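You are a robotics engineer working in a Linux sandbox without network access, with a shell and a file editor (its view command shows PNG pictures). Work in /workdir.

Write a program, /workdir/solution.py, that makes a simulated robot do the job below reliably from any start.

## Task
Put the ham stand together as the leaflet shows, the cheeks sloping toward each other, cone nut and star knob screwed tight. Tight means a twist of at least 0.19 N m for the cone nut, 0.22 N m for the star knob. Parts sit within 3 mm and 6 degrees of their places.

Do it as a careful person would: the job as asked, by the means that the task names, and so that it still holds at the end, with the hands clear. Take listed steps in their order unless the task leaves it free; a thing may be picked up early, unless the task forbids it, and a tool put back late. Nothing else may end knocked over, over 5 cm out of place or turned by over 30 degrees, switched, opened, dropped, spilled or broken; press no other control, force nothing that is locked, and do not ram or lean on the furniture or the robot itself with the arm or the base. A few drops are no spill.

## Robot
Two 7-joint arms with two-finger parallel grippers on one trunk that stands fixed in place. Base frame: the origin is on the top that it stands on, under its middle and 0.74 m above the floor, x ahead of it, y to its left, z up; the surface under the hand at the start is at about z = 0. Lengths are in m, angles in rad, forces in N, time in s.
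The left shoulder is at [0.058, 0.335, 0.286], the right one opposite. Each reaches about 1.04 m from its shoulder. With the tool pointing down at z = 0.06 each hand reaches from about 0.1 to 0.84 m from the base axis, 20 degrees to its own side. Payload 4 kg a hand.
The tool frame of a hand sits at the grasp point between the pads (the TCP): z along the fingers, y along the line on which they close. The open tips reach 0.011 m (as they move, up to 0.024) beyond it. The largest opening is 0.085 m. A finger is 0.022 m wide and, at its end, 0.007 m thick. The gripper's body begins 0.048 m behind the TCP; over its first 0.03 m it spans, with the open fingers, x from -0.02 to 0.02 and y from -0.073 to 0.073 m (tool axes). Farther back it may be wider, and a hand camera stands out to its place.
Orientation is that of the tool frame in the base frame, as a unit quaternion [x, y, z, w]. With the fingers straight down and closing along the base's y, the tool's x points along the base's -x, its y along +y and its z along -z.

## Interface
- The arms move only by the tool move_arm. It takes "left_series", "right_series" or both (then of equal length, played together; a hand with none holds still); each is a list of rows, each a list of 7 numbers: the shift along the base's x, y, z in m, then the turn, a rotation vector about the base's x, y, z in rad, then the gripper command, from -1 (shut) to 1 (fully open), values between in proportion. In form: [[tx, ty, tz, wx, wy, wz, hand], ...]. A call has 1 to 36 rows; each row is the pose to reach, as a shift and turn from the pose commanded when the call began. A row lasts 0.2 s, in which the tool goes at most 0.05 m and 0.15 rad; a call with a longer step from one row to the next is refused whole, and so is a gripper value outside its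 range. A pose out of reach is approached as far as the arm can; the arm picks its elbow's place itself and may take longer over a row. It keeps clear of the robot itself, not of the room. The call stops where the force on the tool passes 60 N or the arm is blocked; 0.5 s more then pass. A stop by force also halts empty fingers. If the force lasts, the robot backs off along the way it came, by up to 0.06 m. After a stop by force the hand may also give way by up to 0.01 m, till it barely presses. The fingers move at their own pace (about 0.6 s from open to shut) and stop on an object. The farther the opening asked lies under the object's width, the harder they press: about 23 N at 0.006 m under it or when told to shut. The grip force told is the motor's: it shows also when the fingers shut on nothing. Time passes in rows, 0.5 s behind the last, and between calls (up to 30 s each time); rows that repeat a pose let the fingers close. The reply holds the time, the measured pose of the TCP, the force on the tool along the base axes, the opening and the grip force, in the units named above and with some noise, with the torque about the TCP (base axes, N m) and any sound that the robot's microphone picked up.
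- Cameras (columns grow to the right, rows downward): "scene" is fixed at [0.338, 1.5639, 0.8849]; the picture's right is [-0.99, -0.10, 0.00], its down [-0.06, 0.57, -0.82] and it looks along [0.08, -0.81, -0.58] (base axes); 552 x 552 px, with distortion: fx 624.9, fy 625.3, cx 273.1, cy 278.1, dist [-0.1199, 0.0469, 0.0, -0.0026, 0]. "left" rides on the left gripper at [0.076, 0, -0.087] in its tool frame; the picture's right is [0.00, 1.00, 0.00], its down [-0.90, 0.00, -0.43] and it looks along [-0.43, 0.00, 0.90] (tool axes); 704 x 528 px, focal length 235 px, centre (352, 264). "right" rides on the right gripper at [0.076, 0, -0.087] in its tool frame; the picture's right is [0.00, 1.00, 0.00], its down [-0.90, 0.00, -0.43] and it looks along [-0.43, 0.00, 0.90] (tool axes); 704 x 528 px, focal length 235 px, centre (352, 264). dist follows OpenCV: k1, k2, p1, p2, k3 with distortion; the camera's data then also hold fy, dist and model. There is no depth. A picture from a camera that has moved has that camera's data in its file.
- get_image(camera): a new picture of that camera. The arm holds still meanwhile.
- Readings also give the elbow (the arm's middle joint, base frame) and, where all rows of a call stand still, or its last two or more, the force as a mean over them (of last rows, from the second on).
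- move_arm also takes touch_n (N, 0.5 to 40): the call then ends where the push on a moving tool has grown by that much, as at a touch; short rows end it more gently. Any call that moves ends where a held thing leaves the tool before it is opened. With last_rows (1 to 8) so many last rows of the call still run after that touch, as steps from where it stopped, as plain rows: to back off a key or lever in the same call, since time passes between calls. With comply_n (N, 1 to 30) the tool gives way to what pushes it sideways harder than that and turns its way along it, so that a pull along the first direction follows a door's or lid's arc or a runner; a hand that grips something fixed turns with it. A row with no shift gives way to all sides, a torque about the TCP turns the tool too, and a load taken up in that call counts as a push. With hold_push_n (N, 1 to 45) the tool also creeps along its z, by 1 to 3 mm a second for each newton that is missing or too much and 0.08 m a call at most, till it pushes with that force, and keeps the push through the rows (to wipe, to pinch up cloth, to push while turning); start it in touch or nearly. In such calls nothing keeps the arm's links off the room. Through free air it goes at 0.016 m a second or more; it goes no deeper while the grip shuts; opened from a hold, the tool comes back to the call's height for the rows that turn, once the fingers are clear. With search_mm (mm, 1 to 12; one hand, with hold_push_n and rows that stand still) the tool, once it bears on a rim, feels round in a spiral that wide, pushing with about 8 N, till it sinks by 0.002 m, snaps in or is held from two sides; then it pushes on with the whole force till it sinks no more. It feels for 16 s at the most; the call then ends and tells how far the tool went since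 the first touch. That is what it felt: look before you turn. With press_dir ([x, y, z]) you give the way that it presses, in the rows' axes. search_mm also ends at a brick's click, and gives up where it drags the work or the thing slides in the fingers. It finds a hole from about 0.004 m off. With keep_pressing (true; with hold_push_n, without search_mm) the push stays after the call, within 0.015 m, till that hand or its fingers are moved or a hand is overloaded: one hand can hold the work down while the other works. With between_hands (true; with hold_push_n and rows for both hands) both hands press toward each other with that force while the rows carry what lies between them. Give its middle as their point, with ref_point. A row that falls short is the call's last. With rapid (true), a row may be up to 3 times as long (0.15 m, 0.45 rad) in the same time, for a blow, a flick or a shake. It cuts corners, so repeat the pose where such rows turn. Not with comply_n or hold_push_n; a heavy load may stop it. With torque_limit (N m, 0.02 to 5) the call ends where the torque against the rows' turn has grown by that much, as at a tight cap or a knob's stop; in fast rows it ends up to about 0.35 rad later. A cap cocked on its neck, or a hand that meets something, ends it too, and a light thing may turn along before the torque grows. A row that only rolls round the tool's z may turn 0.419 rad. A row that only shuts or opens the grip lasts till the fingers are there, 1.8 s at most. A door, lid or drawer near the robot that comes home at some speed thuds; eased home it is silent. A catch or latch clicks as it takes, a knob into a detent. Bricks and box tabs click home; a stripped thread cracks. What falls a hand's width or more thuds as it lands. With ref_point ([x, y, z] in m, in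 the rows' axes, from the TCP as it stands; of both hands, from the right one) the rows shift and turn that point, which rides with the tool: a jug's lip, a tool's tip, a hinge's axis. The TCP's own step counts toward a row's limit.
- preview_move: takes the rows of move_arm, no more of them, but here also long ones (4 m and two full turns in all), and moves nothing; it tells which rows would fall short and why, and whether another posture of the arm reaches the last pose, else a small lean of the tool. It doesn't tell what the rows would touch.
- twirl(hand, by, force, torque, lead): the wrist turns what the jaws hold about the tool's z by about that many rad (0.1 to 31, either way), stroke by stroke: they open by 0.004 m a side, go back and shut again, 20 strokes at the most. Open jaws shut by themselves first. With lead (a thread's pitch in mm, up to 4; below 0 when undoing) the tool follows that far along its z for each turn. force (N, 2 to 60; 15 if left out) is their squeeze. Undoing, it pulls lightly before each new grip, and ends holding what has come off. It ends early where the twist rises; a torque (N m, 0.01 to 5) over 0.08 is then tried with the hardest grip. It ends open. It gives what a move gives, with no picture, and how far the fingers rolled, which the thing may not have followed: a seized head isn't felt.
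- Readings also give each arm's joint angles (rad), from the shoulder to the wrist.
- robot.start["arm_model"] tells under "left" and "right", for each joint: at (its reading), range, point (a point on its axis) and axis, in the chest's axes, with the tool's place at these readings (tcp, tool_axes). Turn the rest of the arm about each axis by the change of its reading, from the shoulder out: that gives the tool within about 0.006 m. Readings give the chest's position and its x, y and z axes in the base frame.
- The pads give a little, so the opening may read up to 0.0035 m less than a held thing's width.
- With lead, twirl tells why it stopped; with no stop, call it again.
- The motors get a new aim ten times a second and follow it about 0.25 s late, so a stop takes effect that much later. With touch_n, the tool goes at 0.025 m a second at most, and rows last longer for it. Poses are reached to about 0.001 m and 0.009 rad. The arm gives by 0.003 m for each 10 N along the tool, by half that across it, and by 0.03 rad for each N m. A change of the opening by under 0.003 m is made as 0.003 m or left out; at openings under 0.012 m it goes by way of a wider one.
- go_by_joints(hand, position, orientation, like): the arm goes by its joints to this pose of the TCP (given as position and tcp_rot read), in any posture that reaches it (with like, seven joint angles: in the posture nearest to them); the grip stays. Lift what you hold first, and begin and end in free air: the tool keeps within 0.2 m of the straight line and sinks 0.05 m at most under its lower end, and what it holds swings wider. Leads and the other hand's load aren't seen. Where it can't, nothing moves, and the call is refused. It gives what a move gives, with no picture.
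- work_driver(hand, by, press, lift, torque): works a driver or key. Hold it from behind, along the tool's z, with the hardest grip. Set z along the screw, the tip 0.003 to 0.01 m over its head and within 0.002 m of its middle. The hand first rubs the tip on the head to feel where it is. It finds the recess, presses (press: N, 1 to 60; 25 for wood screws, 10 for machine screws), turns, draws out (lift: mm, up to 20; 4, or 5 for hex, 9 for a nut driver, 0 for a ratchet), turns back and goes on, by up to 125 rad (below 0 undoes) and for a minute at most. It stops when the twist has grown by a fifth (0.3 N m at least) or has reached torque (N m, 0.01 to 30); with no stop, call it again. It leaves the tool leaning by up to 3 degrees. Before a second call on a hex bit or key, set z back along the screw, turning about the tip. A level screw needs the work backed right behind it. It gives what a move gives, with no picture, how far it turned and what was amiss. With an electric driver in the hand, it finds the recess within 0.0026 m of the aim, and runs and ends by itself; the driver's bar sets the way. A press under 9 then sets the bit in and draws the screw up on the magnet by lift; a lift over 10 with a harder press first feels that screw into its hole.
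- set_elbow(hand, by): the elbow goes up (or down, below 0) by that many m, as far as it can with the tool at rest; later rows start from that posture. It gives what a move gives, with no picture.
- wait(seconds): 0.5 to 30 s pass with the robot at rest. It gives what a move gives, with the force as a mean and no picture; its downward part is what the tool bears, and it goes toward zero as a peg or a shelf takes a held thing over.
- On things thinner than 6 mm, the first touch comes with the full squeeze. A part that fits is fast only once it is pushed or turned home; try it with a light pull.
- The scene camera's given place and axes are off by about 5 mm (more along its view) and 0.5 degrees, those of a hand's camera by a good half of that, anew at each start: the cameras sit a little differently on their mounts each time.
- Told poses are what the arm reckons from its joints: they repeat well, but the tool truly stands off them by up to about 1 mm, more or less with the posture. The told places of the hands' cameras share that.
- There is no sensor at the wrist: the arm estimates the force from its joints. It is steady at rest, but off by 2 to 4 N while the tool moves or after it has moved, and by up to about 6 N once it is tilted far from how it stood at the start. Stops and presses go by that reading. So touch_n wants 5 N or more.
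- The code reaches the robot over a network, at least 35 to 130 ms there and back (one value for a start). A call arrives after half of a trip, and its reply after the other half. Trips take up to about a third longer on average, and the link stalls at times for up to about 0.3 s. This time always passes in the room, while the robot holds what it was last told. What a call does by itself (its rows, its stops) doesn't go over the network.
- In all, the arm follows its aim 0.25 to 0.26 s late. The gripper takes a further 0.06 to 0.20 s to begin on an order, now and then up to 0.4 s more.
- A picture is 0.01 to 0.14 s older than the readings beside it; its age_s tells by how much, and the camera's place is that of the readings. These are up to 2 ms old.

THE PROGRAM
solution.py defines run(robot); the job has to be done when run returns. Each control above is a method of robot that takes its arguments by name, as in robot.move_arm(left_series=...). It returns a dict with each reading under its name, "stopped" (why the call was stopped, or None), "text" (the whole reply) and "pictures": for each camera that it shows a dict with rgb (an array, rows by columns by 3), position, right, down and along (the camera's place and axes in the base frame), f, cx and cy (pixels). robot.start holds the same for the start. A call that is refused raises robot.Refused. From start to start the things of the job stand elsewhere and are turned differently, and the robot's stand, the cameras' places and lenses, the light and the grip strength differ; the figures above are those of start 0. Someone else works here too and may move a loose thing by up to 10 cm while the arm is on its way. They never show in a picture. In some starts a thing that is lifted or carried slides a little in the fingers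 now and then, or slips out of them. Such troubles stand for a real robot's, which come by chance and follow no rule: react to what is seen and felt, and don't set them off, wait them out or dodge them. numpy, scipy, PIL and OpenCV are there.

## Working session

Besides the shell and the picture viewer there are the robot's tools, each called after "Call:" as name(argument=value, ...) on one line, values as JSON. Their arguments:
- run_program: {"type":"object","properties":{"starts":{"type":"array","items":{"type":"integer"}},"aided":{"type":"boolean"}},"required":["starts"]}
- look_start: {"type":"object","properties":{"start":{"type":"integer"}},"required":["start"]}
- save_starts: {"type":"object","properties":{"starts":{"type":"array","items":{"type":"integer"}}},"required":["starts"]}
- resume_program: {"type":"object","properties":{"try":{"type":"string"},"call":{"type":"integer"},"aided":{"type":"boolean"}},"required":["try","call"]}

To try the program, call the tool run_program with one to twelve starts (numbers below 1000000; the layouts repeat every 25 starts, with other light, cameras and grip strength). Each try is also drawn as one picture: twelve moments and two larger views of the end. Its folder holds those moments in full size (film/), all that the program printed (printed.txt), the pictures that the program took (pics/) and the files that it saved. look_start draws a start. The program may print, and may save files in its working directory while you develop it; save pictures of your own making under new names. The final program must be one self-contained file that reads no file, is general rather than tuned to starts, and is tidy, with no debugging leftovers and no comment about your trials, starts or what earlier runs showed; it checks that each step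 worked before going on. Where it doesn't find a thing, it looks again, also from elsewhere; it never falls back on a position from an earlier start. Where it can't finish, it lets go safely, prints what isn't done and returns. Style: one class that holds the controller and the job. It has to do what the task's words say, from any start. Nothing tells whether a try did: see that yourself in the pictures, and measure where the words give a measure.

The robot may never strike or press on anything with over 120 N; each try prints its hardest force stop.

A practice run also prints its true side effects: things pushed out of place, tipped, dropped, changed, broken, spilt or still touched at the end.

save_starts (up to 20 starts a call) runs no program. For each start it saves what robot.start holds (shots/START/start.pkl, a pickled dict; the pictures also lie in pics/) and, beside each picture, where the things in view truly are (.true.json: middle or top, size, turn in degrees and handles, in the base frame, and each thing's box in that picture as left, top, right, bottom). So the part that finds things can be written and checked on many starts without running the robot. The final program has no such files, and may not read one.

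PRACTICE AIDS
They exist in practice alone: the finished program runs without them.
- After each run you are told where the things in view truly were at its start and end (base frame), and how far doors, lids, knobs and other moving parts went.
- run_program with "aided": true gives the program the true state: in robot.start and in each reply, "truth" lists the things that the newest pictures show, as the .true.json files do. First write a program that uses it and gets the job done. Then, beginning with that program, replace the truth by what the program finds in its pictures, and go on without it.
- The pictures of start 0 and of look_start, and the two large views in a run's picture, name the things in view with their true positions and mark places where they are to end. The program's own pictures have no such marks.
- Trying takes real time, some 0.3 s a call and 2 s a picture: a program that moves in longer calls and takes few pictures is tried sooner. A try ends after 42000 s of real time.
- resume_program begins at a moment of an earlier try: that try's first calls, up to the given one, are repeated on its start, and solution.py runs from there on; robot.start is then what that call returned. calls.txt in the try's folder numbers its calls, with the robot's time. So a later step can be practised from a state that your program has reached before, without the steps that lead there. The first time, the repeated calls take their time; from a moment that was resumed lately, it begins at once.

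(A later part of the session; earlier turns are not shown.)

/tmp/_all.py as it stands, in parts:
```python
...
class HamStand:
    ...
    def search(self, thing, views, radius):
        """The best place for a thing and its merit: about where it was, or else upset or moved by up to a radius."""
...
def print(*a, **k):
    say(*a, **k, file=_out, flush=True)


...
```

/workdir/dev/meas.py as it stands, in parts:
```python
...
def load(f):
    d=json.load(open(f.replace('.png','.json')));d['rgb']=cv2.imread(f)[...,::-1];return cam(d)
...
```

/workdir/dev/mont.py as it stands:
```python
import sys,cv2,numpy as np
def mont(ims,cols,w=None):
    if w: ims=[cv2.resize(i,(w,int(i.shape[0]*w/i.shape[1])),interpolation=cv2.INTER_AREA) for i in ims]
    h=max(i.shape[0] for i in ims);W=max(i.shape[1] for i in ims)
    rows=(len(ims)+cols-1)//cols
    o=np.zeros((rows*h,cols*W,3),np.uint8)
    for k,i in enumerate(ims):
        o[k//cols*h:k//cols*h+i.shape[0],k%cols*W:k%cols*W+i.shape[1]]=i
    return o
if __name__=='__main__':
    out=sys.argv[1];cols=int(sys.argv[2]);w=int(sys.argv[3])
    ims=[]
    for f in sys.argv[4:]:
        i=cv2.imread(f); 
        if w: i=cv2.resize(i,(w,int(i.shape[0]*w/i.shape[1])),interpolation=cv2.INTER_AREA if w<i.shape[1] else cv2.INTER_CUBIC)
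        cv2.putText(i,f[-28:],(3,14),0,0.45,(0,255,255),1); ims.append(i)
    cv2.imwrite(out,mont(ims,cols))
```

```bash
cd /workdir && cat dev/src/d_motion.py dev/src/e_control.py
```

```text
# ---------------------------------------------------------------- the arms

HANDS = ("left", "right")
UPPER_ARM, FOREARM, WRIST_TO_TCP, FULL_OPENING = 0.4208, 0.3143, 0.3095, 0.085
CAMERA = pose((0.076, 0, -0.087), (0, -0.442, 0)) @ spin(np.pi / 2)
MAST = hulls([lathe((52, 0), (52, 90), count=12), box((-160, 60), 64, (85, 120)),
              np.vstack([box((-45, 5), 30, (110, 120)), box((-300, -170), 60, (690, 700))])])
COLUMN = hulls([lathe((55, 0), (55, 345), count=12)])


def posture(shoulder, tools):
    """Elbow, wrist and last joint of an arm with its elbow up, and its slack: below 0 it is out of its range."""
    along = tools[..., :3, 2]
    wrist = tools[..., :3, 3] - WRIST_TO_TCP * along
    stretch, line = length(wrist - shoulder), unit(wrist - shoulder)
    side = unit(np.cross(Z, line))
    out = (UPPER_ARM ** 2 - FOREARM ** 2 + stretch ** 2) / (2 * stretch)
    rise = np.sqrt((UPPER_ARM ** 2 - out ** 2).clip(0))
    elbow = shoulder + out[..., None] * line + rise[..., None] * np.cross(line, side)
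    forearm = unit(wrist - elbow)
    hinge = unit(np.cross(forearm, along))
    bend, twist = np.arccos(dot(forearm, along).clip(-1, 1)), np.arccos(dot(side, hinge).clip(-1, 1))
    roll = np.arctan2(dot(np.cross(hinge, -tools[..., :3, 1]), along), dot(hinge, -tools[..., :3, 1]))
    slack = np.min([(0.730 - stretch) / 0.04, (stretch - 0.25) / 0.04, (bend - 0.25) / 0.25, (1.98 - bend) / 0.25,
                    (2.0 - twist) / 0.4, (2.9 - np.abs(roll)) / 0.4, (2.5 - np.abs(heading(line))) / 0.4,
                    (dot(elbow - shoulder, np.cross(side, Z)) - 0.03) / 0.05,
                    (length((wrist - shoulder)[..., :2]) - 0.13) / 0.06], axis=0)
    return Record(elbow=elbow, wrist=wrist, roll=roll, slack=slack)


def to_polar(shoulder, tool):
    """A tool pose as the wrist's bearing and distance, the TCP's height, the tool's lean (2) and its roll."""
    arm = posture(shoulder, tool)
    bearing = heading(arm.wrist - shoulder)
    local = (spin(-bearing) @ tool)[:3, :3]
    lean = unit(np.cross(-Z, local[:, 2])) * np.arccos(np.clip(-local[2, 2], -1, 1))
    roll = heading(Rotation.from_rotvec(-lean).apply(local[:, 0]))
    roll -= 2 * np.pi * np.round((roll + arm.roll) / (2 * np.pi))
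    return np.array([bearing, length((arm.wrist - shoulder)[:2]), tool[2, 3], lean[0], lean[1], roll])


def from_polar(shoulder, polar):
    tools = spin(polar[:, 0]) @ pose(turn=polar[:, [3, 4, 4]] * (1, 1, 0)) @ spin(polar[:, 5]) @ spin(np.pi, X)
    outward = np.column_stack([np.cos(polar[:, 0]), np.sin(polar[:, 0])])
    tools[:, :2, 3] = shoulder[:2] + polar[:, 1:2] * outward + WRIST_TO_TCP * tools[:, :2, 2]
    tools[:, 2, 3] = polar[:, 2]
    return tools


def polar_span(change):
    """About how far the hand moves, in m, for a change of polar coordinates."""
    return length(change * (0.6, 1, 1, 0.3, 0.3, 0.2))


def polar_path(stations):
    legs = [np.linspace(start, end, int(polar_span(end - start) / 0.012) + 2)[1:]
            for start, end in zip(stations, stations[1:])]
    return np.vstack([stations[0], *legs])


def detours(first, last, chance):
    """Stations between two polar poses: the direct way, ways at several heights, then ways drawn by chance."""
    def lifted(polar, height):
        height = max(height, polar[2])
        rise = height + WRIST_TO_TCP * np.cos(length(polar[3:5])) - 0.286
        nearest = 0.08 + np.sqrt(max(FOREARM ** 2 - (UPPER_ARM - rise) ** 2, 0))
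        farthest = np.sqrt(max(0.72 ** 2 - rise ** 2, 0.04))
        return np.array([polar[0], np.clip(polar[1], nearest, farthest), height, *polar[3:]])

    yield [first, last]
    for height in (0.3, 0.38, 0.46, 0.24, 0.19, 0.14, 0.0):
        yield [first, lifted(first, height), lifted(last, height), last]
    while True:
        middle = first + chance.uniform(size=6) * (last - first) + chance.normal(size=6) * (0.2, 0.1, 0, 0.2, 0.2, 0.3)
        heights = chance.uniform(0.1, 0.55) * chance.uniform(0.3, 1, size=3)
        yield [first, lifted(first, heights[0]), lifted(middle, heights[1]), lifted(last, heights[2]), last]


def paced(tools, step):
    """Rows along a path, at most a step apart, that start and end gently."""
    tools = np.array(tools)
    ways = np.maximum(length(np.diff(tools[:, :3, 3], axis=0)), length(turn_between(tools[:-1], tools[1:])) / 3)
    along = np.append(0, np.cumsum(ways + 1e-9))
    count = int(along[-1] / step) + 3
    speeds = np.minimum(np.minimum(np.arange(count), np.arange(count)[::-1]) + 1, 3)
    at = (np.cumsum(speeds) / speeds.sum() * along[-1]).clip(None, along[-1])
    turns = Slerp(along, Rotation.from_matrix(tools[:, :3, :3]))(at).as_rotvec()
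    return pose(np.column_stack([np.interp(at, along, tools[:, axis, 3]) for axis in range(3)]), turns)


def straight(start, end, step=0.01):
    """Poses from one to another, the first left out."""
    shift, turn = end[:3, 3] - start[:3, 3], turn_between(start, end)
    count = int(max(length(shift) / step, length(turn) / (4 * step))) + 1
    share = np.arange(1, count + 1)[:, None] / count
    tools = pose(turn=share * turn) @ start
    tools[:, :3, 3] = start[:3, 3] + share * shift
    return tools


def hand_balls(opening):
    """The hand as balls (x, y, z, radius) in the tool's frame."""
    tip, half = fingertip(opening), opening / 2
    balls = [(0, 0, z, 0.04) for z in (-0.11, -0.14, -0.17, -0.2, -0.24)]
    balls += [(0, 0, -0.3, 0.06), (0.083, 0, -0.095, 0.026), (-0.038, 0, -0.095, 0.028), (0.068, 0, -0.149, 0.022)]
    for side in (1, -1):
        balls += [(0, side * 0.02, -0.07, 0.022), (0.068, side * 0.03, -0.149, 0.022)]
        balls += [(x, side * (half + y), tip, 0) for x in (-0.0105, 0.0105) for y in (0, 0.007)]
        balls += [(x, side * (half + 0.004), tip - back, 0.004)
                  for x in (-0.007, 0, 0.007) for back in (0.004, 0.012, 0.02, 0.028)]
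        knuckles = np.linspace((half + 0.013, tip - 0.038), (0.054 + 0.12 * opening, -0.06 - 0.2 * opening), 5)
        balls += [(x, side * y, z, 0.01) for x in (-0.01, 0.01) for y, z in knuckles]
    return np.array(balls)


def hand_screens(opening):
    """The hand as solids that hide things from its own camera."""
    tip, half = fingertip(opening) / MM, opening / 2 / MM
    finger = [box(23, (half + 1.5, half + 8), (tip - 38, tip + 1)),
              np.vstack([box(16, (half + 7, half + 11), (tip - 6, tip)), box(22, (half + 4, half + 17), (tip - 52, tip - 36))]),
              np.vstack([box(39, (half - 5, half + 7), (tip - 52, tip - 46)), box(39, (6, 20), (-95, -85))]),
              np.vstack([box(30, (half + 5, half + 29), (tip - 56, tip - 46)), box(30, (20, 78), (-110, -80))])]
    palm = np.vstack([box(34, 34, (-60, -52)), ring(38, -110, 8), ring(38, -76, 8)])
    return hulls([palm] + [solid * (1, side, 1) for solid in finger for side in (1, -1)])


def limb_balls(shoulder, elbow, wrist):
    """Balls along an arm from its shoulder to its wrist, wider about the elbow, whose place is less sure."""
    share = np.linspace(0.15, 1, 7)[:, None]
    elbow, wrist = elbow[..., None, :], wrist[..., None, :]
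    centres = np.concatenate([shoulder + share * (elbow - shoulder), wrist + share * (elbow - wrist)], axis=-2)
    return centres, 0.05 + 0.025 * np.tile(share[:, 0], 2)


def obstacle(frame, model):
    corners = np.vstack(model.solids)
    middle = (corners.min(axis=0) + corners.max(axis=0)) / 2
    return Record(planes=[planes @ inverse(frame) for planes in model.planes], middle=carry(frame, middle[None])[0],
                  radius=length(corners - middle).max())


def clearance(centres, radii, obstacles, far=0.05):
    """For each set of balls, the least gap to the table and to the obstacles, up to far."""
    radii = np.broadcast_to(radii, centres.shape[:-1])
    gaps = np.minimum(centres[..., 2] - radii, far)
    for each in obstacles:
        near = length(centres - each.middle) < each.radius + radii + far
        if near.any():
            points = np.vstack([centres[near].T, np.ones(near.sum())])
            depth = np.min([(planes @ points).max(axis=0) for planes in each.planes], axis=0)
            gaps[near] = np.minimum(gaps[near], depth - radii[near])
    return gaps.min(axis=-1)


# ---------------------------------------------------------------- the controller and the job

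STAND_OFF, HOVER, RELEASE, CATCH, EMPTY, REGRIP_COST = 0.08, 0.008, 0.009, 0.0007, 0.0012, 4.0
CLEAR, GRAZING = 0.0003, -0.003
DOUBTFUL, LIKELY, PLAIN, SURE = 0.3, 0.42, 0.55, 0.7
FLAT, LYING = (0.004, 0.004, 0.00003, 0.001, 0.001, 0.05), (0.004, 0.004, 0.002, 0.01, 0.01, 0.05)
LOOSE = (0.004, 0.004, 0.004, 0.05, 0.05, 0.05)
NUDGED, UPSET = (0.006, 0.006, 0.006, 0.03, 0.03, 0.1), (0.008, 0.008, 0.01, 0.25, 0.25, 0.2)
GRIPPED, SLIDING = (0.003, 0.001, 0.003, 0.02, 0.05, 0.02), (0.01, 0.0005, 0.01, 0.02, 0.3, 0.02)
SLIPPING = (0.015, 0.0005, 0.03, 0.02, 0.3, 0.02)


class HamStand:
    """Finds the parts of the ham stand and puts them together as the leaflet shows."""

    def __init__(self, robot):
        self.robot, self.state = robot, robot.start
        self.troubles = (RuntimeError, LookupError, robot.Refused)
        chest = np.array(robot.start["chest position"])
        self.shoulders = {hand: chest + np.array(robot.start["arm_model"][hand]["point"][0]) * (1, 1, 0)
                          for hand in HANDS}
        self.jaws = {hand: FULL_OPENING for hand in HANDS}
        self.loads = {hand: None for hand in HANDS}
        self.mounts = {camera: np.eye(4) for camera in HANDS + ("scene",)}
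        self.calibrated, self.working, self.threads, self.pushes = set(), None, {}, 0
        self.things, self.built, self.tried_grips = {}, {}, []
        self.unseen = [obstacle(np.eye(4), hulls([box(3000, 3000, (0, 270))]))]
        self.chance = np.random.default_rng(0)

    # ------------------------------------------------------------ readings and plain moves

    @staticmethod
    def require(condition, trouble):
        if not condition:
            raise RuntimeError(trouble)

    def order(self, control, **arguments):
        self.state = {**self.state, **getattr(self.robot, control)(**arguments)}
        return self.state["stopped"]

    def tool(self, hand):
        return pose(self.state[hand + "_position"], Rotation.from_quat(self.state[hand + "_tcp_rot"]).as_rotvec())

    def opening(self, hand):
        return self.state[hand + "_gripper_width"]

    def force(self, hand):
        return np.array(self.state[hand + "_wrist_force"])

    def rows(self, hand, moves, **options):
        """One call of move_arm; moves are shifts and turns from where the hand stands."""
        command = 2 * self.jaws[hand] / FULL_OPENING - 1
        series = [[*map(float, move), float(command)] for move in moves]
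        stopped = self.order("move_arm", **{hand + "_series": series}, **options)
        load = self.loads[hand]
        if load:
            load.thing.place = self.tool(hand) @ load.place
            if self.opening(hand) < EMPTY or "left the tool" in (stopped or ""):
                self.loads[hand] = None
                load.thing.place[2, 3] -= lowest(load.thing.kind, load.thing.place)
                raise RuntimeError(f"the {load.thing.name} slipped out of the fingers")
            if self.opening(hand) < load.width - 0.006:
                load.thing.place[2, 3] -= 0.03
                load.width, load.place = self.opening(hand), inverse(self.tool(hand)) @ load.thing.place
                raise RuntimeError(f"the {load.thing.name} has slid down and hangs by a thinner part")
        return stopped

    def play(self, hand, tools, rest=0, **options):
        """Runs the tool through poses, and lets it rest at the last one for some rows."""
        tools = np.vstack([tools, *[tools[-1:]] * rest])
        for leg in np.array_split(tools, len(tools) // 36 + 1):
            start = self.tool(hand)
            if stopped := self.rows(hand, np.hstack([leg[:, :3, 3] - start[:3, 3], turn_between(start, leg)]), **options):
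                return stopped
        return None

    def glide(self, hand, goal, step=0.015, rest=0, **options):
        """Moves the tool straight to a pose nearby."""
        start = self.tool(hand)
        return self.play(hand, paced([start, *straight(start, goal)], step), rest, **options)

    def nudge(self, hand, shift, step=0.005, rest=0, **options):
        """Shifts the pose that was last commanded, which under load is not quite the one that is read."""
        count = min(int(length(shift) / step) + 1, 30)
        moves = [np.append(shift * row / count, (0, 0, 0)) for row in range(1, count + 1)]
        return self.rows(hand, moves + moves[-1:] * rest, **options)

    def set_jaws(self, hand, opening):
        self.jaws[hand] = float(np.clip(opening, 0, FULL_OPENING))
        self.rows(hand, np.zeros((2, 6)))

    # ------------------------------------------------------------ moving through the room

    def arm_solids(self, hand):
        shoulder, tool = self.shoulders[hand], self.tool(hand)
        joints = [shoulder * (1, 1, 0), shoulder, np.array(self.state[hand + "_elbow"]),
                  *carry(tool, np.outer((-WRIST_TO_TCP, -0.05), Z))]
        limbs = [np.vstack([ball(size) + end / MM for end in ends])
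                 for size, ends in zip((60, 65, 60, 100), zip(joints, joints[1:]))]
        return hulls(limbs + [carry(tool, box(50, 150, (-60, 25)) * MM) / MM])

    def obstacles(self, hand, without=()):
        """What an arm has to keep clear of: the mast, the other arm unless that will make way, and the known things."""
        other, carried = HANDS[hand == "left"], [load.thing.name for load in self.loads.values() if load]
        arm = (pose(self.shoulders[other] * (1, 1, 0)), COLUMN) if other == self.working else (np.eye(4), self.arm_solids(other))
        return [obstacle(np.eye(4), MAST), obstacle(*arm)] + [
            obstacle(thing.place, thing.kind.bulk) for thing in self.things.values()
            if thing.name not in (*without, *carried)]

    def room(self, hand, tools, balls, obstacles):
        """For each tool pose, the least gap that the hand and its arm keep, and the slack of the arm's joints."""
        shoulder = self.shoulders[hand]
        arm = posture(shoulder, tools)
        hand_gaps = clearance(carry(tools, balls[:, :3]), balls[:, 3],
                              obstacles + self.unseen + [obstacle(pose(shoulder * (1, 1, 0)), COLUMN)])
        return np.minimum(hand_gaps, clearance(*limb_balls(shoulder, arm.elbow, arm.wrist), obstacles)), arm.slack

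    def body(self, hand):
        """The hand and what it carries, as balls in the tool's frame."""
        load = self.loads[hand]
        balls = hand_balls(self.opening(hand))
        if load:
            points = carry(load.place, load.thing.kind.outline)
            balls = np.vstack([balls, np.column_stack([points, np.zeros(len(points))])])
        return balls

    def route(self, hand, goal):
        """The cheapest clear path to a tool pose: high with an empty hand, low with a load that might fall."""
        shoulder, start = self.shoulders[hand], self.tool(hand)
        first, last = to_polar(shoulder, start), to_polar(shoulder, goal)
        balls, obstacles = self.body(hand), self.obstacles(hand)
        end_gaps, end_slack = self.room(hand, np.array([start, goal]), balls, obstacles)
        best, least, patience = None, np.inf, 400
        for count, stations in enumerate(detours(first, last, self.chance)):
            if count > patience:
                break
            polar = polar_path(stations)
            tools, along = from_polar(shoulder, polar), np.append(0, np.cumsum(polar_span(np.diff(polar, axis=0))))
            to_ends = np.array([along, along[-1] - along])
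            needed = (end_slack[:, None].clip(None, 0) - 0.02 + 3 * to_ends).min(axis=0).clip(None, 0)
            if along[-1] > least or (posture(shoulder, tools).slack < needed).any():
                continue
            gaps = self.room(hand, tools, balls, obstacles)[0]
            wanted = (end_gaps[:, None] - 0.003 + 0.15 * to_ends).min(axis=0).clip(None, 0.02)
            if (gaps < wanted.clip(None, 0.005)).any():
                continue
            lack = (wanted - gaps).max().clip(0)
            low = (carry(tools, balls[:, :3])[..., 2] - balls[:, 3]).min(axis=1)
            fall = (low.max() - max(0.08, low[0], low[-1])).clip(0) if self.loads[hand] else 0
            sideways = length(np.diff(tools[:, :2, 3], axis=0))
            height_cost = 6 * (low - 0.06).clip(0) if self.loads[hand] else 25 * (0.22 - low).clip(0)
            cost = along[-1] + 200 * lack + 10 * fall + sideways @ (height_cost + 100 * (0.05 - gaps))[1:]
            if cost < least:
                best, least = tools, cost
                patience = 200 if fall > 0.03 else 60 if lack else 12
        return best

    def raise_elbow(self, hand):
        """Brings the elbow back up, where the paths were planned for it."""
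        if length(posture(self.shoulders[hand], self.tool(hand)).elbow - self.state[hand + "_elbow"]) > 0.05:
            self.order("set_elbow", hand=hand, by=0.3)

    def unwind(self, hand):
        """Brings an arm whose joints have wound up back into its plain posture, high above the work."""
        angles, shoulder = self.state[hand + "_joint angles"], self.shoulders[hand]
        if max(abs(angles[2]), abs(angles[4]) - 0.8) > 1.6:
            self.glide(hand, pose(max(0.42 - self.tool(hand)[2, 3], 0) * Z) @ self.tool(hand), 0.03)
            bearing = heading(self.tool(hand)[:3, 3] - shoulder)
            tool = from_polar(shoulder, np.array([[bearing, 0.42, 0.45, 0, 0, 0]]))[0]
            self.order("go_by_joints", hand=hand, position=tool[:3, 3].tolist(),
                       orientation=Rotation.from_matrix(tool[:3, :3]).as_quat().tolist(),
                       like=[float(bearing if hand == "right" else -bearing), 0.3, 0, 1.3, 0, 1.5, 0])

    def travel(self, hand, goal):
        """Takes the hand through free air to a pose and lets it settle there. Tells whether it arrived."""
        for _ in range(4):
            self.raise_elbow(hand)
            self.unwind(hand)
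            path = self.route(hand, goal)
            if path is None:
                return False
            path = paced(path, 0.03 if self.loads[hand] else 0.04)
            for leg in np.array_split(path, len(path) // 16 + 1):
                if self.play(hand, leg) or apart(self.tool(hand), leg[-1]) > 0.006:
                    break
                self.raise_elbow(hand)
            if apart(self.tool(hand), goal) < 0.006:
                self.play(hand, goal[None], rest=1)
                return True
        return False

    def wake(self, hand):
        """Lifts a hand from where it starts, and rolls its wrist away from the end of its range."""
        tool = self.tool(hand)
        self.glide(hand, pose(max(0.36 - tool[2, 3], 0) * Z) @ tool, 0.03)
        roll = self.state[hand + "_joint angles"][6] * (1 if hand == "left" else -1)
        self.glide(hand, self.tool(hand) @ spin(np.clip(roll, -1.5, 1.5) - roll), 0.04)

    def park(self, hand):
        """Puts an idle hand out of the way, high up at its own side."""
        shoulder, side = self.shoulders[hand], 1 if hand == "left" else -1
        return any(self.travel(hand, from_polar(shoulder, np.array([[side * bearing, 0.42, 0.42, 0, 0, 0]]))[0])
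                   for bearing in (1.3, 0.9, 0.5))
```

```bash
cd /workdir && cat dev/src/f_finding.py
```

```text
    # ------------------------------------------------------------ looking

    def view_from(self, camera):
        """A camera's newest picture as a view, which knows what the robot hides in it."""
        view = make_view(self.state["pictures"][camera])
        view.mount, view.aim = self.mounts[camera], None
        view.screens = [(np.eye(4), MAST, 0)] + [(np.eye(4), self.arm_solids(hand), 0) for hand in HANDS if hand != camera]
        view.held = {load.thing.name: load.thing.place for load in self.loads.values() if load}
        if camera in HANDS:
            view.screens += [(self.tool(camera), hand_screens(self.opening(camera)), 0.7 * MM),
                             (pose(self.shoulders[camera] * (1, 1, 0)), COLUMN, 0)]
        return view

    def look(self, camera):
        self.order("get_image", camera=camera)
        return self.view_from(camera)

    def among(self, views, thing, searching=False):
        """Views in which the other known things hide what stands behind them, and a look-alike hides itself too."""
        found = []
        for view in views:
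            others = [(view.held.get(other.name, other.place), other.kind.model,
                       0.006 if thing and other.kind is thing.kind else 0.0005)
                      for other in self.things.values() if other is not thing]
            found.append(Record(**{**vars(view), "screens": view.screens + others}))
            if searching:
                found[-1].depth = depth_map(found[-1])
                if not view.cues:
                    read_cues(view)
        return found

    def viewpoints(self, hand, point, distance):
        """Tool poses from which the hand's camera faces a point, and what each one costs."""
        lean, bearing, roll, farther = np.reshape(np.meshgrid(
            (0, 0.3, 0.6), np.arange(8) * np.pi / 4, np.arange(12) * np.pi / 6, (1, 1.2, 1.5, 2)), (4, -1))
        tools = spin(bearing) @ spin(lean, Y) @ spin(roll - bearing) @ spin(np.pi, X)
        eyes = tools @ CAMERA
        tools[:, :3, 3] = point - distance * farther[:, None] * eyes[:, :3, 2] - eyes[:, :3, 3]
        gaps, slack = self.room(hand, tools, self.body(hand), self.obstacles(hand))
        costs = np.where((gaps > 0.025) & (slack > 0.1), 4 * (farther - 1) + 1 - slack.clip(None, 1), np.inf)
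        others = [(thing.place, thing.kind.bulk, 0.01) for thing in self.things.values()
                  if length((middle_of(thing.kind, thing.place) - point)[:2]) > 0.03]
        costs += 3 * hidden((tools @ CAMERA)[:, :3, 3], point + 0.02 * Z, others)
        return tools, costs + 0.15 * length(turn_between(self.tool(hand), tools))

    def view_of(self, hand, point, distance, earlier=(), steep=1.0):
        """Takes the camera to face a point, if it can from above, and unlike earlier views."""
        tools, costs = self.viewpoints(hand, point, distance)
        eyes = tools @ CAMERA
        costs += 3 * steep * eyes[:, 2, 2]
        alike = [view.told for view in earlier if view.aim is not None and length(view.aim - point) < 0.1]
        if alike:
            costs -= np.min([4 * length(eyes[:, :3, 2] - told[:3, 2]).clip(0, 0.6)
                             + 0.3 * length(turn_between(told, eyes)) for told in alike], axis=0)
        for choice in np.argsort(costs)[:4]:
            if np.isfinite(costs[choice]) and self.travel(hand, tools[choice]):
                break
        view = self.look(hand)
        view.aim = point
        return view

    def least_seen(self, views, centre, radius):
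        """The spot on the table, about a centre, that is most worth another look."""
        spots = centre * (1, 1, 0) + radius * np.reshape(np.mgrid[-1:1:25j, -1:1:25j, 0:1], (3, -1)).T
        spots += np.outer(self.ground(spots) + 0.02, Z)
        need = np.exp(-2 * (length((spots - centre)[:, :2]) / radius) ** 2) * (spots[:, 0] > -0.1)
        need *= clearance(spots[:, None], 0, [obstacle(thing.place, thing.kind.bulk) for thing in self.things.values()]) > 0
        for view in self.among(views, None):
            local = carry(inverse(eye_of(view)), spots)
            shown = project(view, local)[1] & ~hidden(spots, eye_of(view)[:3, 3], view.screens)
            need *= np.exp(-view.focal * shown / length(local) / 400)
        need = ndimage.gaussian_filter(need.reshape(25, 25), 1.5).ravel()
        for view in views:
            if view.aim is not None:
                need *= length(spots - view.aim).clip(0, 0.15)
        return spots[need.argmax()]

    def calibrate(self, views):
        """Finds how a camera sits on its hand, from views of the board taken from several sides."""
        board, mount, found = self.things["board"], views[0].mount, []
        level = pose(board.place[:3, 3] * (1, 1, 0), heading(board.place[:3, 0]) * Z)
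        for shift in MM * np.vstack([(0, 0, 0), ring(5, 0, 5), ring(10, 0, 7)]):
            mount[:] = np.eye(4)
            place, support = fit(board.kind.model, pose(shift) @ level, self.among(views, board),
                                 (0.01, 0.01, 0.001, 0, 0, 0.05), reaches=(14, 10, 8, 6, 4, 3, 2, 2, 2, 2), calibrate=True)
            found.append((support, place, mount.copy()))
            if support > 0.78:
                break
        _, place, mount[:] = max(found, key=lambda each: each[0])
        self.note(board, settle(board.kind, variants(board.kind, place[None]), self.among(views, board, True), LYING)[0])

    def take_turn(self, hand):
        """Makes a hand the working one. On its first turn it calibrates its camera."""
        if hand != self.working:
            self.require(self.park(HANDS[hand == "left"]), "the idle hand can't make way")
            self.working = hand
        if hand not in self.calibrated:
            views = []
            for _ in range(6):
                views.append(self.view_of(hand, self.things["board"].place[:3, 3] + 0.04 * Z, 0.25, views, 0))
            self.calibrate(views)
            self.calibrated.add(hand)

    def nearer_hand(self, point):
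        return min(HANDS, key=lambda hand: length((point - self.shoulders[hand])[:2]) - 0.3 * (hand == self.working))

    # ------------------------------------------------------------ finding things

    def note(self, thing, place):
        """Notes where a thing is, which is never below the table; what has been built goes along with the board."""
        place = pose(-min(lowest(thing.kind, place), 0) * Z) @ place
        if thing.kind.name == "board":
            for part in self.built.values():
                part.place = place @ inverse(thing.place) @ part.place
        thing.place = place
        self.things[thing.name] = thing

    def ground(self, spots):
        """How high a part would lie at these spots: on the table, the board, a block or the stand's arm."""
        heights = np.zeros(len(spots))
        for thing in self.things.values():
            if thing.name in ("board", "block", "holder") or thing is self.built.get("arm"):
                corner, frame = thing.kind.model.solids[0].max(axis=0), thing.place
                over = (np.abs((spots - frame[:3, 3])[:, :2] @ frame[:2, :2]) < corner[:2]).all(axis=1)
                heights[over] = np.maximum(heights[over], frame[2, 3] + corner[2])
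        return heights

    def scatter(self, kind, spots, tumbled):
        """Guesses of how a thing lies at these spots: on one of its sides, or if it has tumbled, leaning on something."""
        count, chance = len(spots), self.chance
        rests = chance.integers(len(kind.rests), size=count)
        places = spin(chance.uniform(0, 2 * np.pi, count)) @ kind.rests[rests]
        heights = self.ground(spots) * bool(kind.grips)
        heights -= kind.tenon * ((heights > 0) & (rests == 0) & (chance.uniform(size=count) < 0.7))
        if tumbled:
            places = pose(turn=chance.normal(size=(count, 3)) * 0.35) @ places
            low = carry(places, kind.outline[::len(kind.outline) // 40 + 1])[..., 2].min(axis=1)
            heights = chance.uniform(0, heights + 0.01) - low
        return pose(spots + np.outer(heights, Z)) @ places

    def seek(self, thing, views, centre, radius, tumbled=False):
        """The place within a radius at which the views show a thing best, and the merit of that place."""
        kind, views, chance = thing.kind, self.among(views, thing, True), self.chance
        count, size = int(3000 + 50000 * radius), 0.004 + 0.1 * min(kind.radius, 0.12)
        spots = centre * (1, 1, 0) + radius * np.sqrt(chance.uniform(size=(count, 1))) * (
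            spin(chance.uniform(0, 2 * np.pi, count))[:, :3, 0])
        spots = np.vstack([centre * (1, 1, 0), spots[on_table(spots, kind.radius + 0.03, views) | (self.ground(spots) > 0)]])
        spots = spots[np.argsort(-likeness(kind, self.scatter(kind, spots, tumbled), views, 2 * size, 12))]
        spots = spots[np.sort(np.unique((spots / size).round(), axis=0, return_index=True)[1])[:500]]
        spots = np.resize(spots, (10000, 3)) + chance.normal(size=(10000, 3)) * (size, size, 0)
        places = climb(kind, self.scatter(kind, spots, tumbled), views, np.array([1, 1, *[tumbled] * 3, 1]), chance)
        return settle(kind, variants(kind, places), views, LOOSE if tumbled else LYING)

    def survey(self):
        """Finds the board, then the other things round it, from above anything that may stand on the table."""
        board, middle = Record(name="board", kind=KINDS["board"]), np.array([0.45, 0, 0])
        views = [self.view_from(camera) for camera in self.state["pictures"]]
        for hand in HANDS:
            self.wake(hand)
        for _ in range(8):
            place, merit = self.seek(board, views, middle, 0.8)
            if merit > LIKELY:
                break
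            spot = self.least_seen(views, middle, 0.7)
            views.append(self.view_of(self.nearer_hand(spot), spot, 0.42, views))
        self.require(merit > LIKELY, "the board was not found")
        self.note(board, place)
        hand = self.nearer_hand(place[:3, 3])
        self.park(HANDS[hand == "left"])
        self.working = hand

        missing = [Record(name=name, kind=KINDS[name]) for name in ("leaflet", "block", "holder")]
        missing += [Record(name=step.name, kind=step.kind) for step in sorted(STEPS, key=lambda step: -step.kind.radius)]
        views = []
        while missing and len(views) < 18:
            for _ in range(3 if views else 6):
                views.append(self.view_of(hand, self.least_seen(views, board.place[:3, 3], 0.55), 0.4, views))
            self.calibrate(views)
            for thing in missing:
                place, merit = self.seek(thing, views, board.place[:3, 3], 0.6 if thing.name == "leaflet" else 0.8)
                if merit > LIKELY:
                    self.note(thing, place)
                    self.track(thing, views)
            missing = [thing for thing in missing if thing.name not in self.things]
        lost = [thing.name for thing in missing if thing.kind.grips]
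        self.require(not lost, "not found: " + ", ".join(lost))
        self.unseen = []

    def track(self, thing, views):
        """Corrects a thing's place from some views. Tells whether they confirm it."""
        raised = thing.name == "board" or thing.kind.grips and self.ground(middle_of(thing.kind, thing.place)[None])[0]
        flat = None if raised else laid_flat(thing.kind, thing.place)
        place, freedom = (thing.place, LYING) if flat is None else (flat, FLAT)
        views, found = self.among(views, thing), []
        for shift in MM * np.vstack([(0, 0, 0), ring(3.5, 0, 5), ring(7, 0, 7)]):
            fitted, support = fit(thing.kind.model, pose(shift) @ place, views, freedom)
            found.append((support - 10 * length((fitted - place)[:3, 3]), fitted))
            if found[-1][0] > 0.62:
                break
        support, place = max(found, key=lambda each: each[0])
        if support > LIKELY:
            self.note(thing, place)
        return support > LIKELY

    def regain(self, thing, views, spread, freedom, pivot, earlier=()):
        """The best place for a thing that may have slid or turned a little about a pivot, and its merit."""
        kind, views, guess = thing.kind, self.among(views, thing, True), thing.place
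        for share in (1, 0.6, 0.3, 0.15):
            slips = self.chance.normal(size=(1500, 6)) * np.linspace(0, share, 1500)[:, None] ** 0.5 * spread
            twists = kind.round * share * self.chance.uniform(-0.55, 0.55, 1500)
            tried = pivot @ pose(slips[:, :3], slips[:, 3:]) @ inverse(pivot) @ guess @ spin(twists)
            guess = tried[likeness(kind, tried, views, 0.003 * share).argmax()]
        turned = pivot @ pose(turn=np.outer((0.35, -0.35), spread[3:])) @ inverse(pivot) @ thing.place
        return settle(kind, [thing.place, *earlier, guess, *turned], views, freedom, pivot, [thing.place, *earlier])

    def search(self, thing, views, radius):
        """The best place for a thing and its merit: about where it was, or else upset or moved by up to a radius."""
        centre = middle_of(thing.kind, thing.place)
        place, merit = self.regain(thing, views, NUDGED, LYING, pose(centre))
        ways = [lambda: self.seek(thing, views, centre, radius)]
        if thing.kind.grips:
            ways += [lambda: self.regain(thing, views, UPSET, LOOSE, pose(centre)),
                     lambda: self.seek(thing, views, centre, radius, True)]
        for way in ways:
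            if merit < SURE:
                other, its_merit = way()
                its_merit -= 0.06 * length(upper_side(thing.kind, other) - Z)
                if its_merit > merit + 0.03:
                    place, merit = other, its_merit
        return place, merit

    def locate(self, thing):
        """Looks closely at a thing, and if it is not where it should be, further and further round. Returns the close views."""
        kind, views = thing.kind, []
        centre = aim = middle_of(kind, thing.place)
        reach = 0.12 + kind.radius
        self.unseen = [obstacle(pose(centre * (1, 1, 0)), hulls([lathe((reach / MM, 0), (reach / MM, kind.height / MM))]))]
        try:
            for radius in np.linspace(0.12, 0.75, 10):
                target = self.least_seen(views, centre, radius) if aim is None else aim
                hand = self.nearer_hand(target)
                self.take_turn(hand)
                if not self.loads[hand]:
                    self.set_jaws(hand, FULL_OPENING)
                for _ in range(1 if aim is None else 2):
                    views.append(self.view_of(hand, target, 0.3 if aim is None else 0.17 + 0.8 * kind.radius, views))
                place, merit = self.search(thing, views, radius)
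                middle = middle_of(kind, place)
                close = aim is not None and length((middle - aim)[:2]) < 0.05
                if merit > LIKELY and close:
                    self.note(thing, place)
                    self.track(thing, views[-2:])
                    return views[-2:]
                aim = middle if merit > 0.7 * LIKELY and not close else None
            raise LookupError(f"the {thing.name} was not found")
        finally:
            self.unseen = []
```

```bash
cd /workdir/runs/033_start226 && python3 - <<'E'
import json,glob,re
import numpy as np
fs=sorted(glob.glob('pics/*_right.json'),key=lambda f:int(re.search(r'(\d+)_',f).group(1)))
for f in fs[:30]:
    d=json.load(open(f));print(f,d['position'],np.round(d['along'],2))
E
grep get_image calls.txt | head -30 | tr '\n' ';'; cd /workdir; rm -f v/a.png; python3 dev/mont.py v/a.png 2 0 runs/033_start226/film/02_142s.png runs/033_start226/film/03_226s.png
```

```text
pics/000_right.json [0.3946, -0.588, 0.3399] [ 0.43 -0.   -0.9 ]
pics/018_right.json [0.4599, -0.358, 0.4409] [ 0.01  0.18 -0.98]
pics/023_right.json [0.796, -0.2436, 0.4149] [-0.14  0.   -0.99]
pics/028_right.json [0.3286, -0.1167, 0.4156] [-0.    0.15 -0.99]
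pics/033_right.json [0.3383, -0.7013, 0.4144] [-0.14  0.   -0.99]
pics/037_right.json [0.2301, -0.4948, 0.4347] [-0.37  0.33 -0.87]
pics/042_right.json [0.5673, 0.1236, 0.4147] [-0.14  0.   -0.99]
pics/046_right.json [0.5275, -0.2422, 0.2761] [-0.23 -0.19 -0.95]
pics/052_right.json [0.2813, -0.2115, 0.1805] [ 0.76 -0.32 -0.57]
pics/060_right.json [0.4692, -0.5076, 0.1631] [ 0.    0.86 -0.5 ]
pics/066_right.json [0.6402, -0.4221, 0.1656] [-0.69  0.52 -0.51]
pics/072_right.json [0.5499, -0.1036, 0.1802] [-0.32 -0.76 -0.57]
pics/076_right.json [0.388, -0.1041, 0.1813] [ 0.33 -0.75 -0.58]
pics/082_right.json [0.7453, -0.4741, 0.211] [-0.01 -0.17 -0.99]
pics/088_right.json [0.6879, -0.5986, 0.1865] [ 0.27  0.43 -0.86]
pics/094_right.json [0.807, -0.3861, 0.1801] [-0.39 -0.42 -0.82]
pics/104_right.json [0.5411, -0.2965, 0.4114] [-0.18  0.01 -0.98]
pics/109_right.json [0.5237, -0.2967, 0.3381] [-0.17  0.02 -0.99]
pics/113_right.json [0.3495, -0.2223, 0.3114] [ 0.37 -0.22 -0.9 ]
pics/118_right.json [0.6879, -0.3252, 0.2415] [ 0.22 -0.09 -0.97]
pics/123_right.json [0.7698, -0.4296, 0.225] [-0.18  0.41 -0.9 ]
pics/128_right.json [0.7045, -0.4355, 0.2634] [-0.17  0.02 -0.98]
pics/135_right.json [0.5914, -0.4763, 0.2473] [ 0.37  0.21 -0.9 ]
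pics/141_right.json [0.8463, -0.5061, 0.3128] [ 0.2  -0.04 -0.98]
pics/148_right.json [0.8035, -0.3245, 0.2198] [ 0.51 -0.43 -0.75]
pics/154_right.json [0.804, -0.5383, 0.2196] [ 0.51  0.43 -0.74]
pics/161_right.json [0.4324, -0.2537, 0.3428] [-0.    0.14 -0.99]
pics/165_right.json [0.6338, -0.0607, 0.3042] [ 0.2   0.23 -0.95]
pics/171_right.json [0.4185, -0.5666, 0.3159] [-0.    0.14 -0.99]
pics/177_right.json [0.6354, -0.7575, 0.2691] [ 0.37 -0.33 -0.87]
14 30.0 s get_image;18 37.0 s get_image;22 43.4 s get_image;26 52.3 s get_image;29 56.5 s get_image;33 65.1 s get_image;36 97.5 s get_image;41 107.7 s get_image;47 121.2 s get_image;52 128.4 s get_image;57 137.4 s get_image;60 142.3 s get_image;65 153.2 s get_image;70 162.0 s get_image;75 171.6 s get_image;84 188.0 s get_image;88 191.8 s get_image;92 200.2 s get_image;96 206.9 s get_image;100 214.3 s get_image;105 223.5 s get_image;111 233.3 s get_image;116 245.4 s get_image;122 261.2 s get_image;127 270.7 s get_image;133 287.0 s get_image;137 299.1 s get_image;142 313.2 s get_image;147 327.9 s get_image;154 340.9 s get_image;
```

View /workdir/v/a.png

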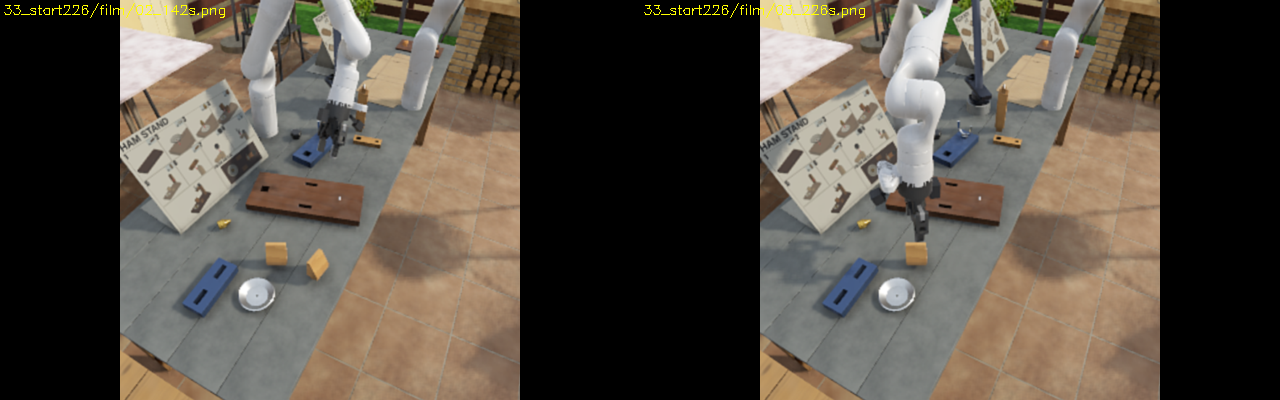

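```bash
cd /workdir; rm -f v/a.png; P=runs/033_start226/pics; python3 dev/mont.py v/a.png 3 600 $P/060_right.png $P/066_right.png $P/072_right.png $P/076_right.png $P/082_right.png $P/088_right.png $P/094_right.png $P/104_right.png $P/118_right.png
```

```text
(no output)
```

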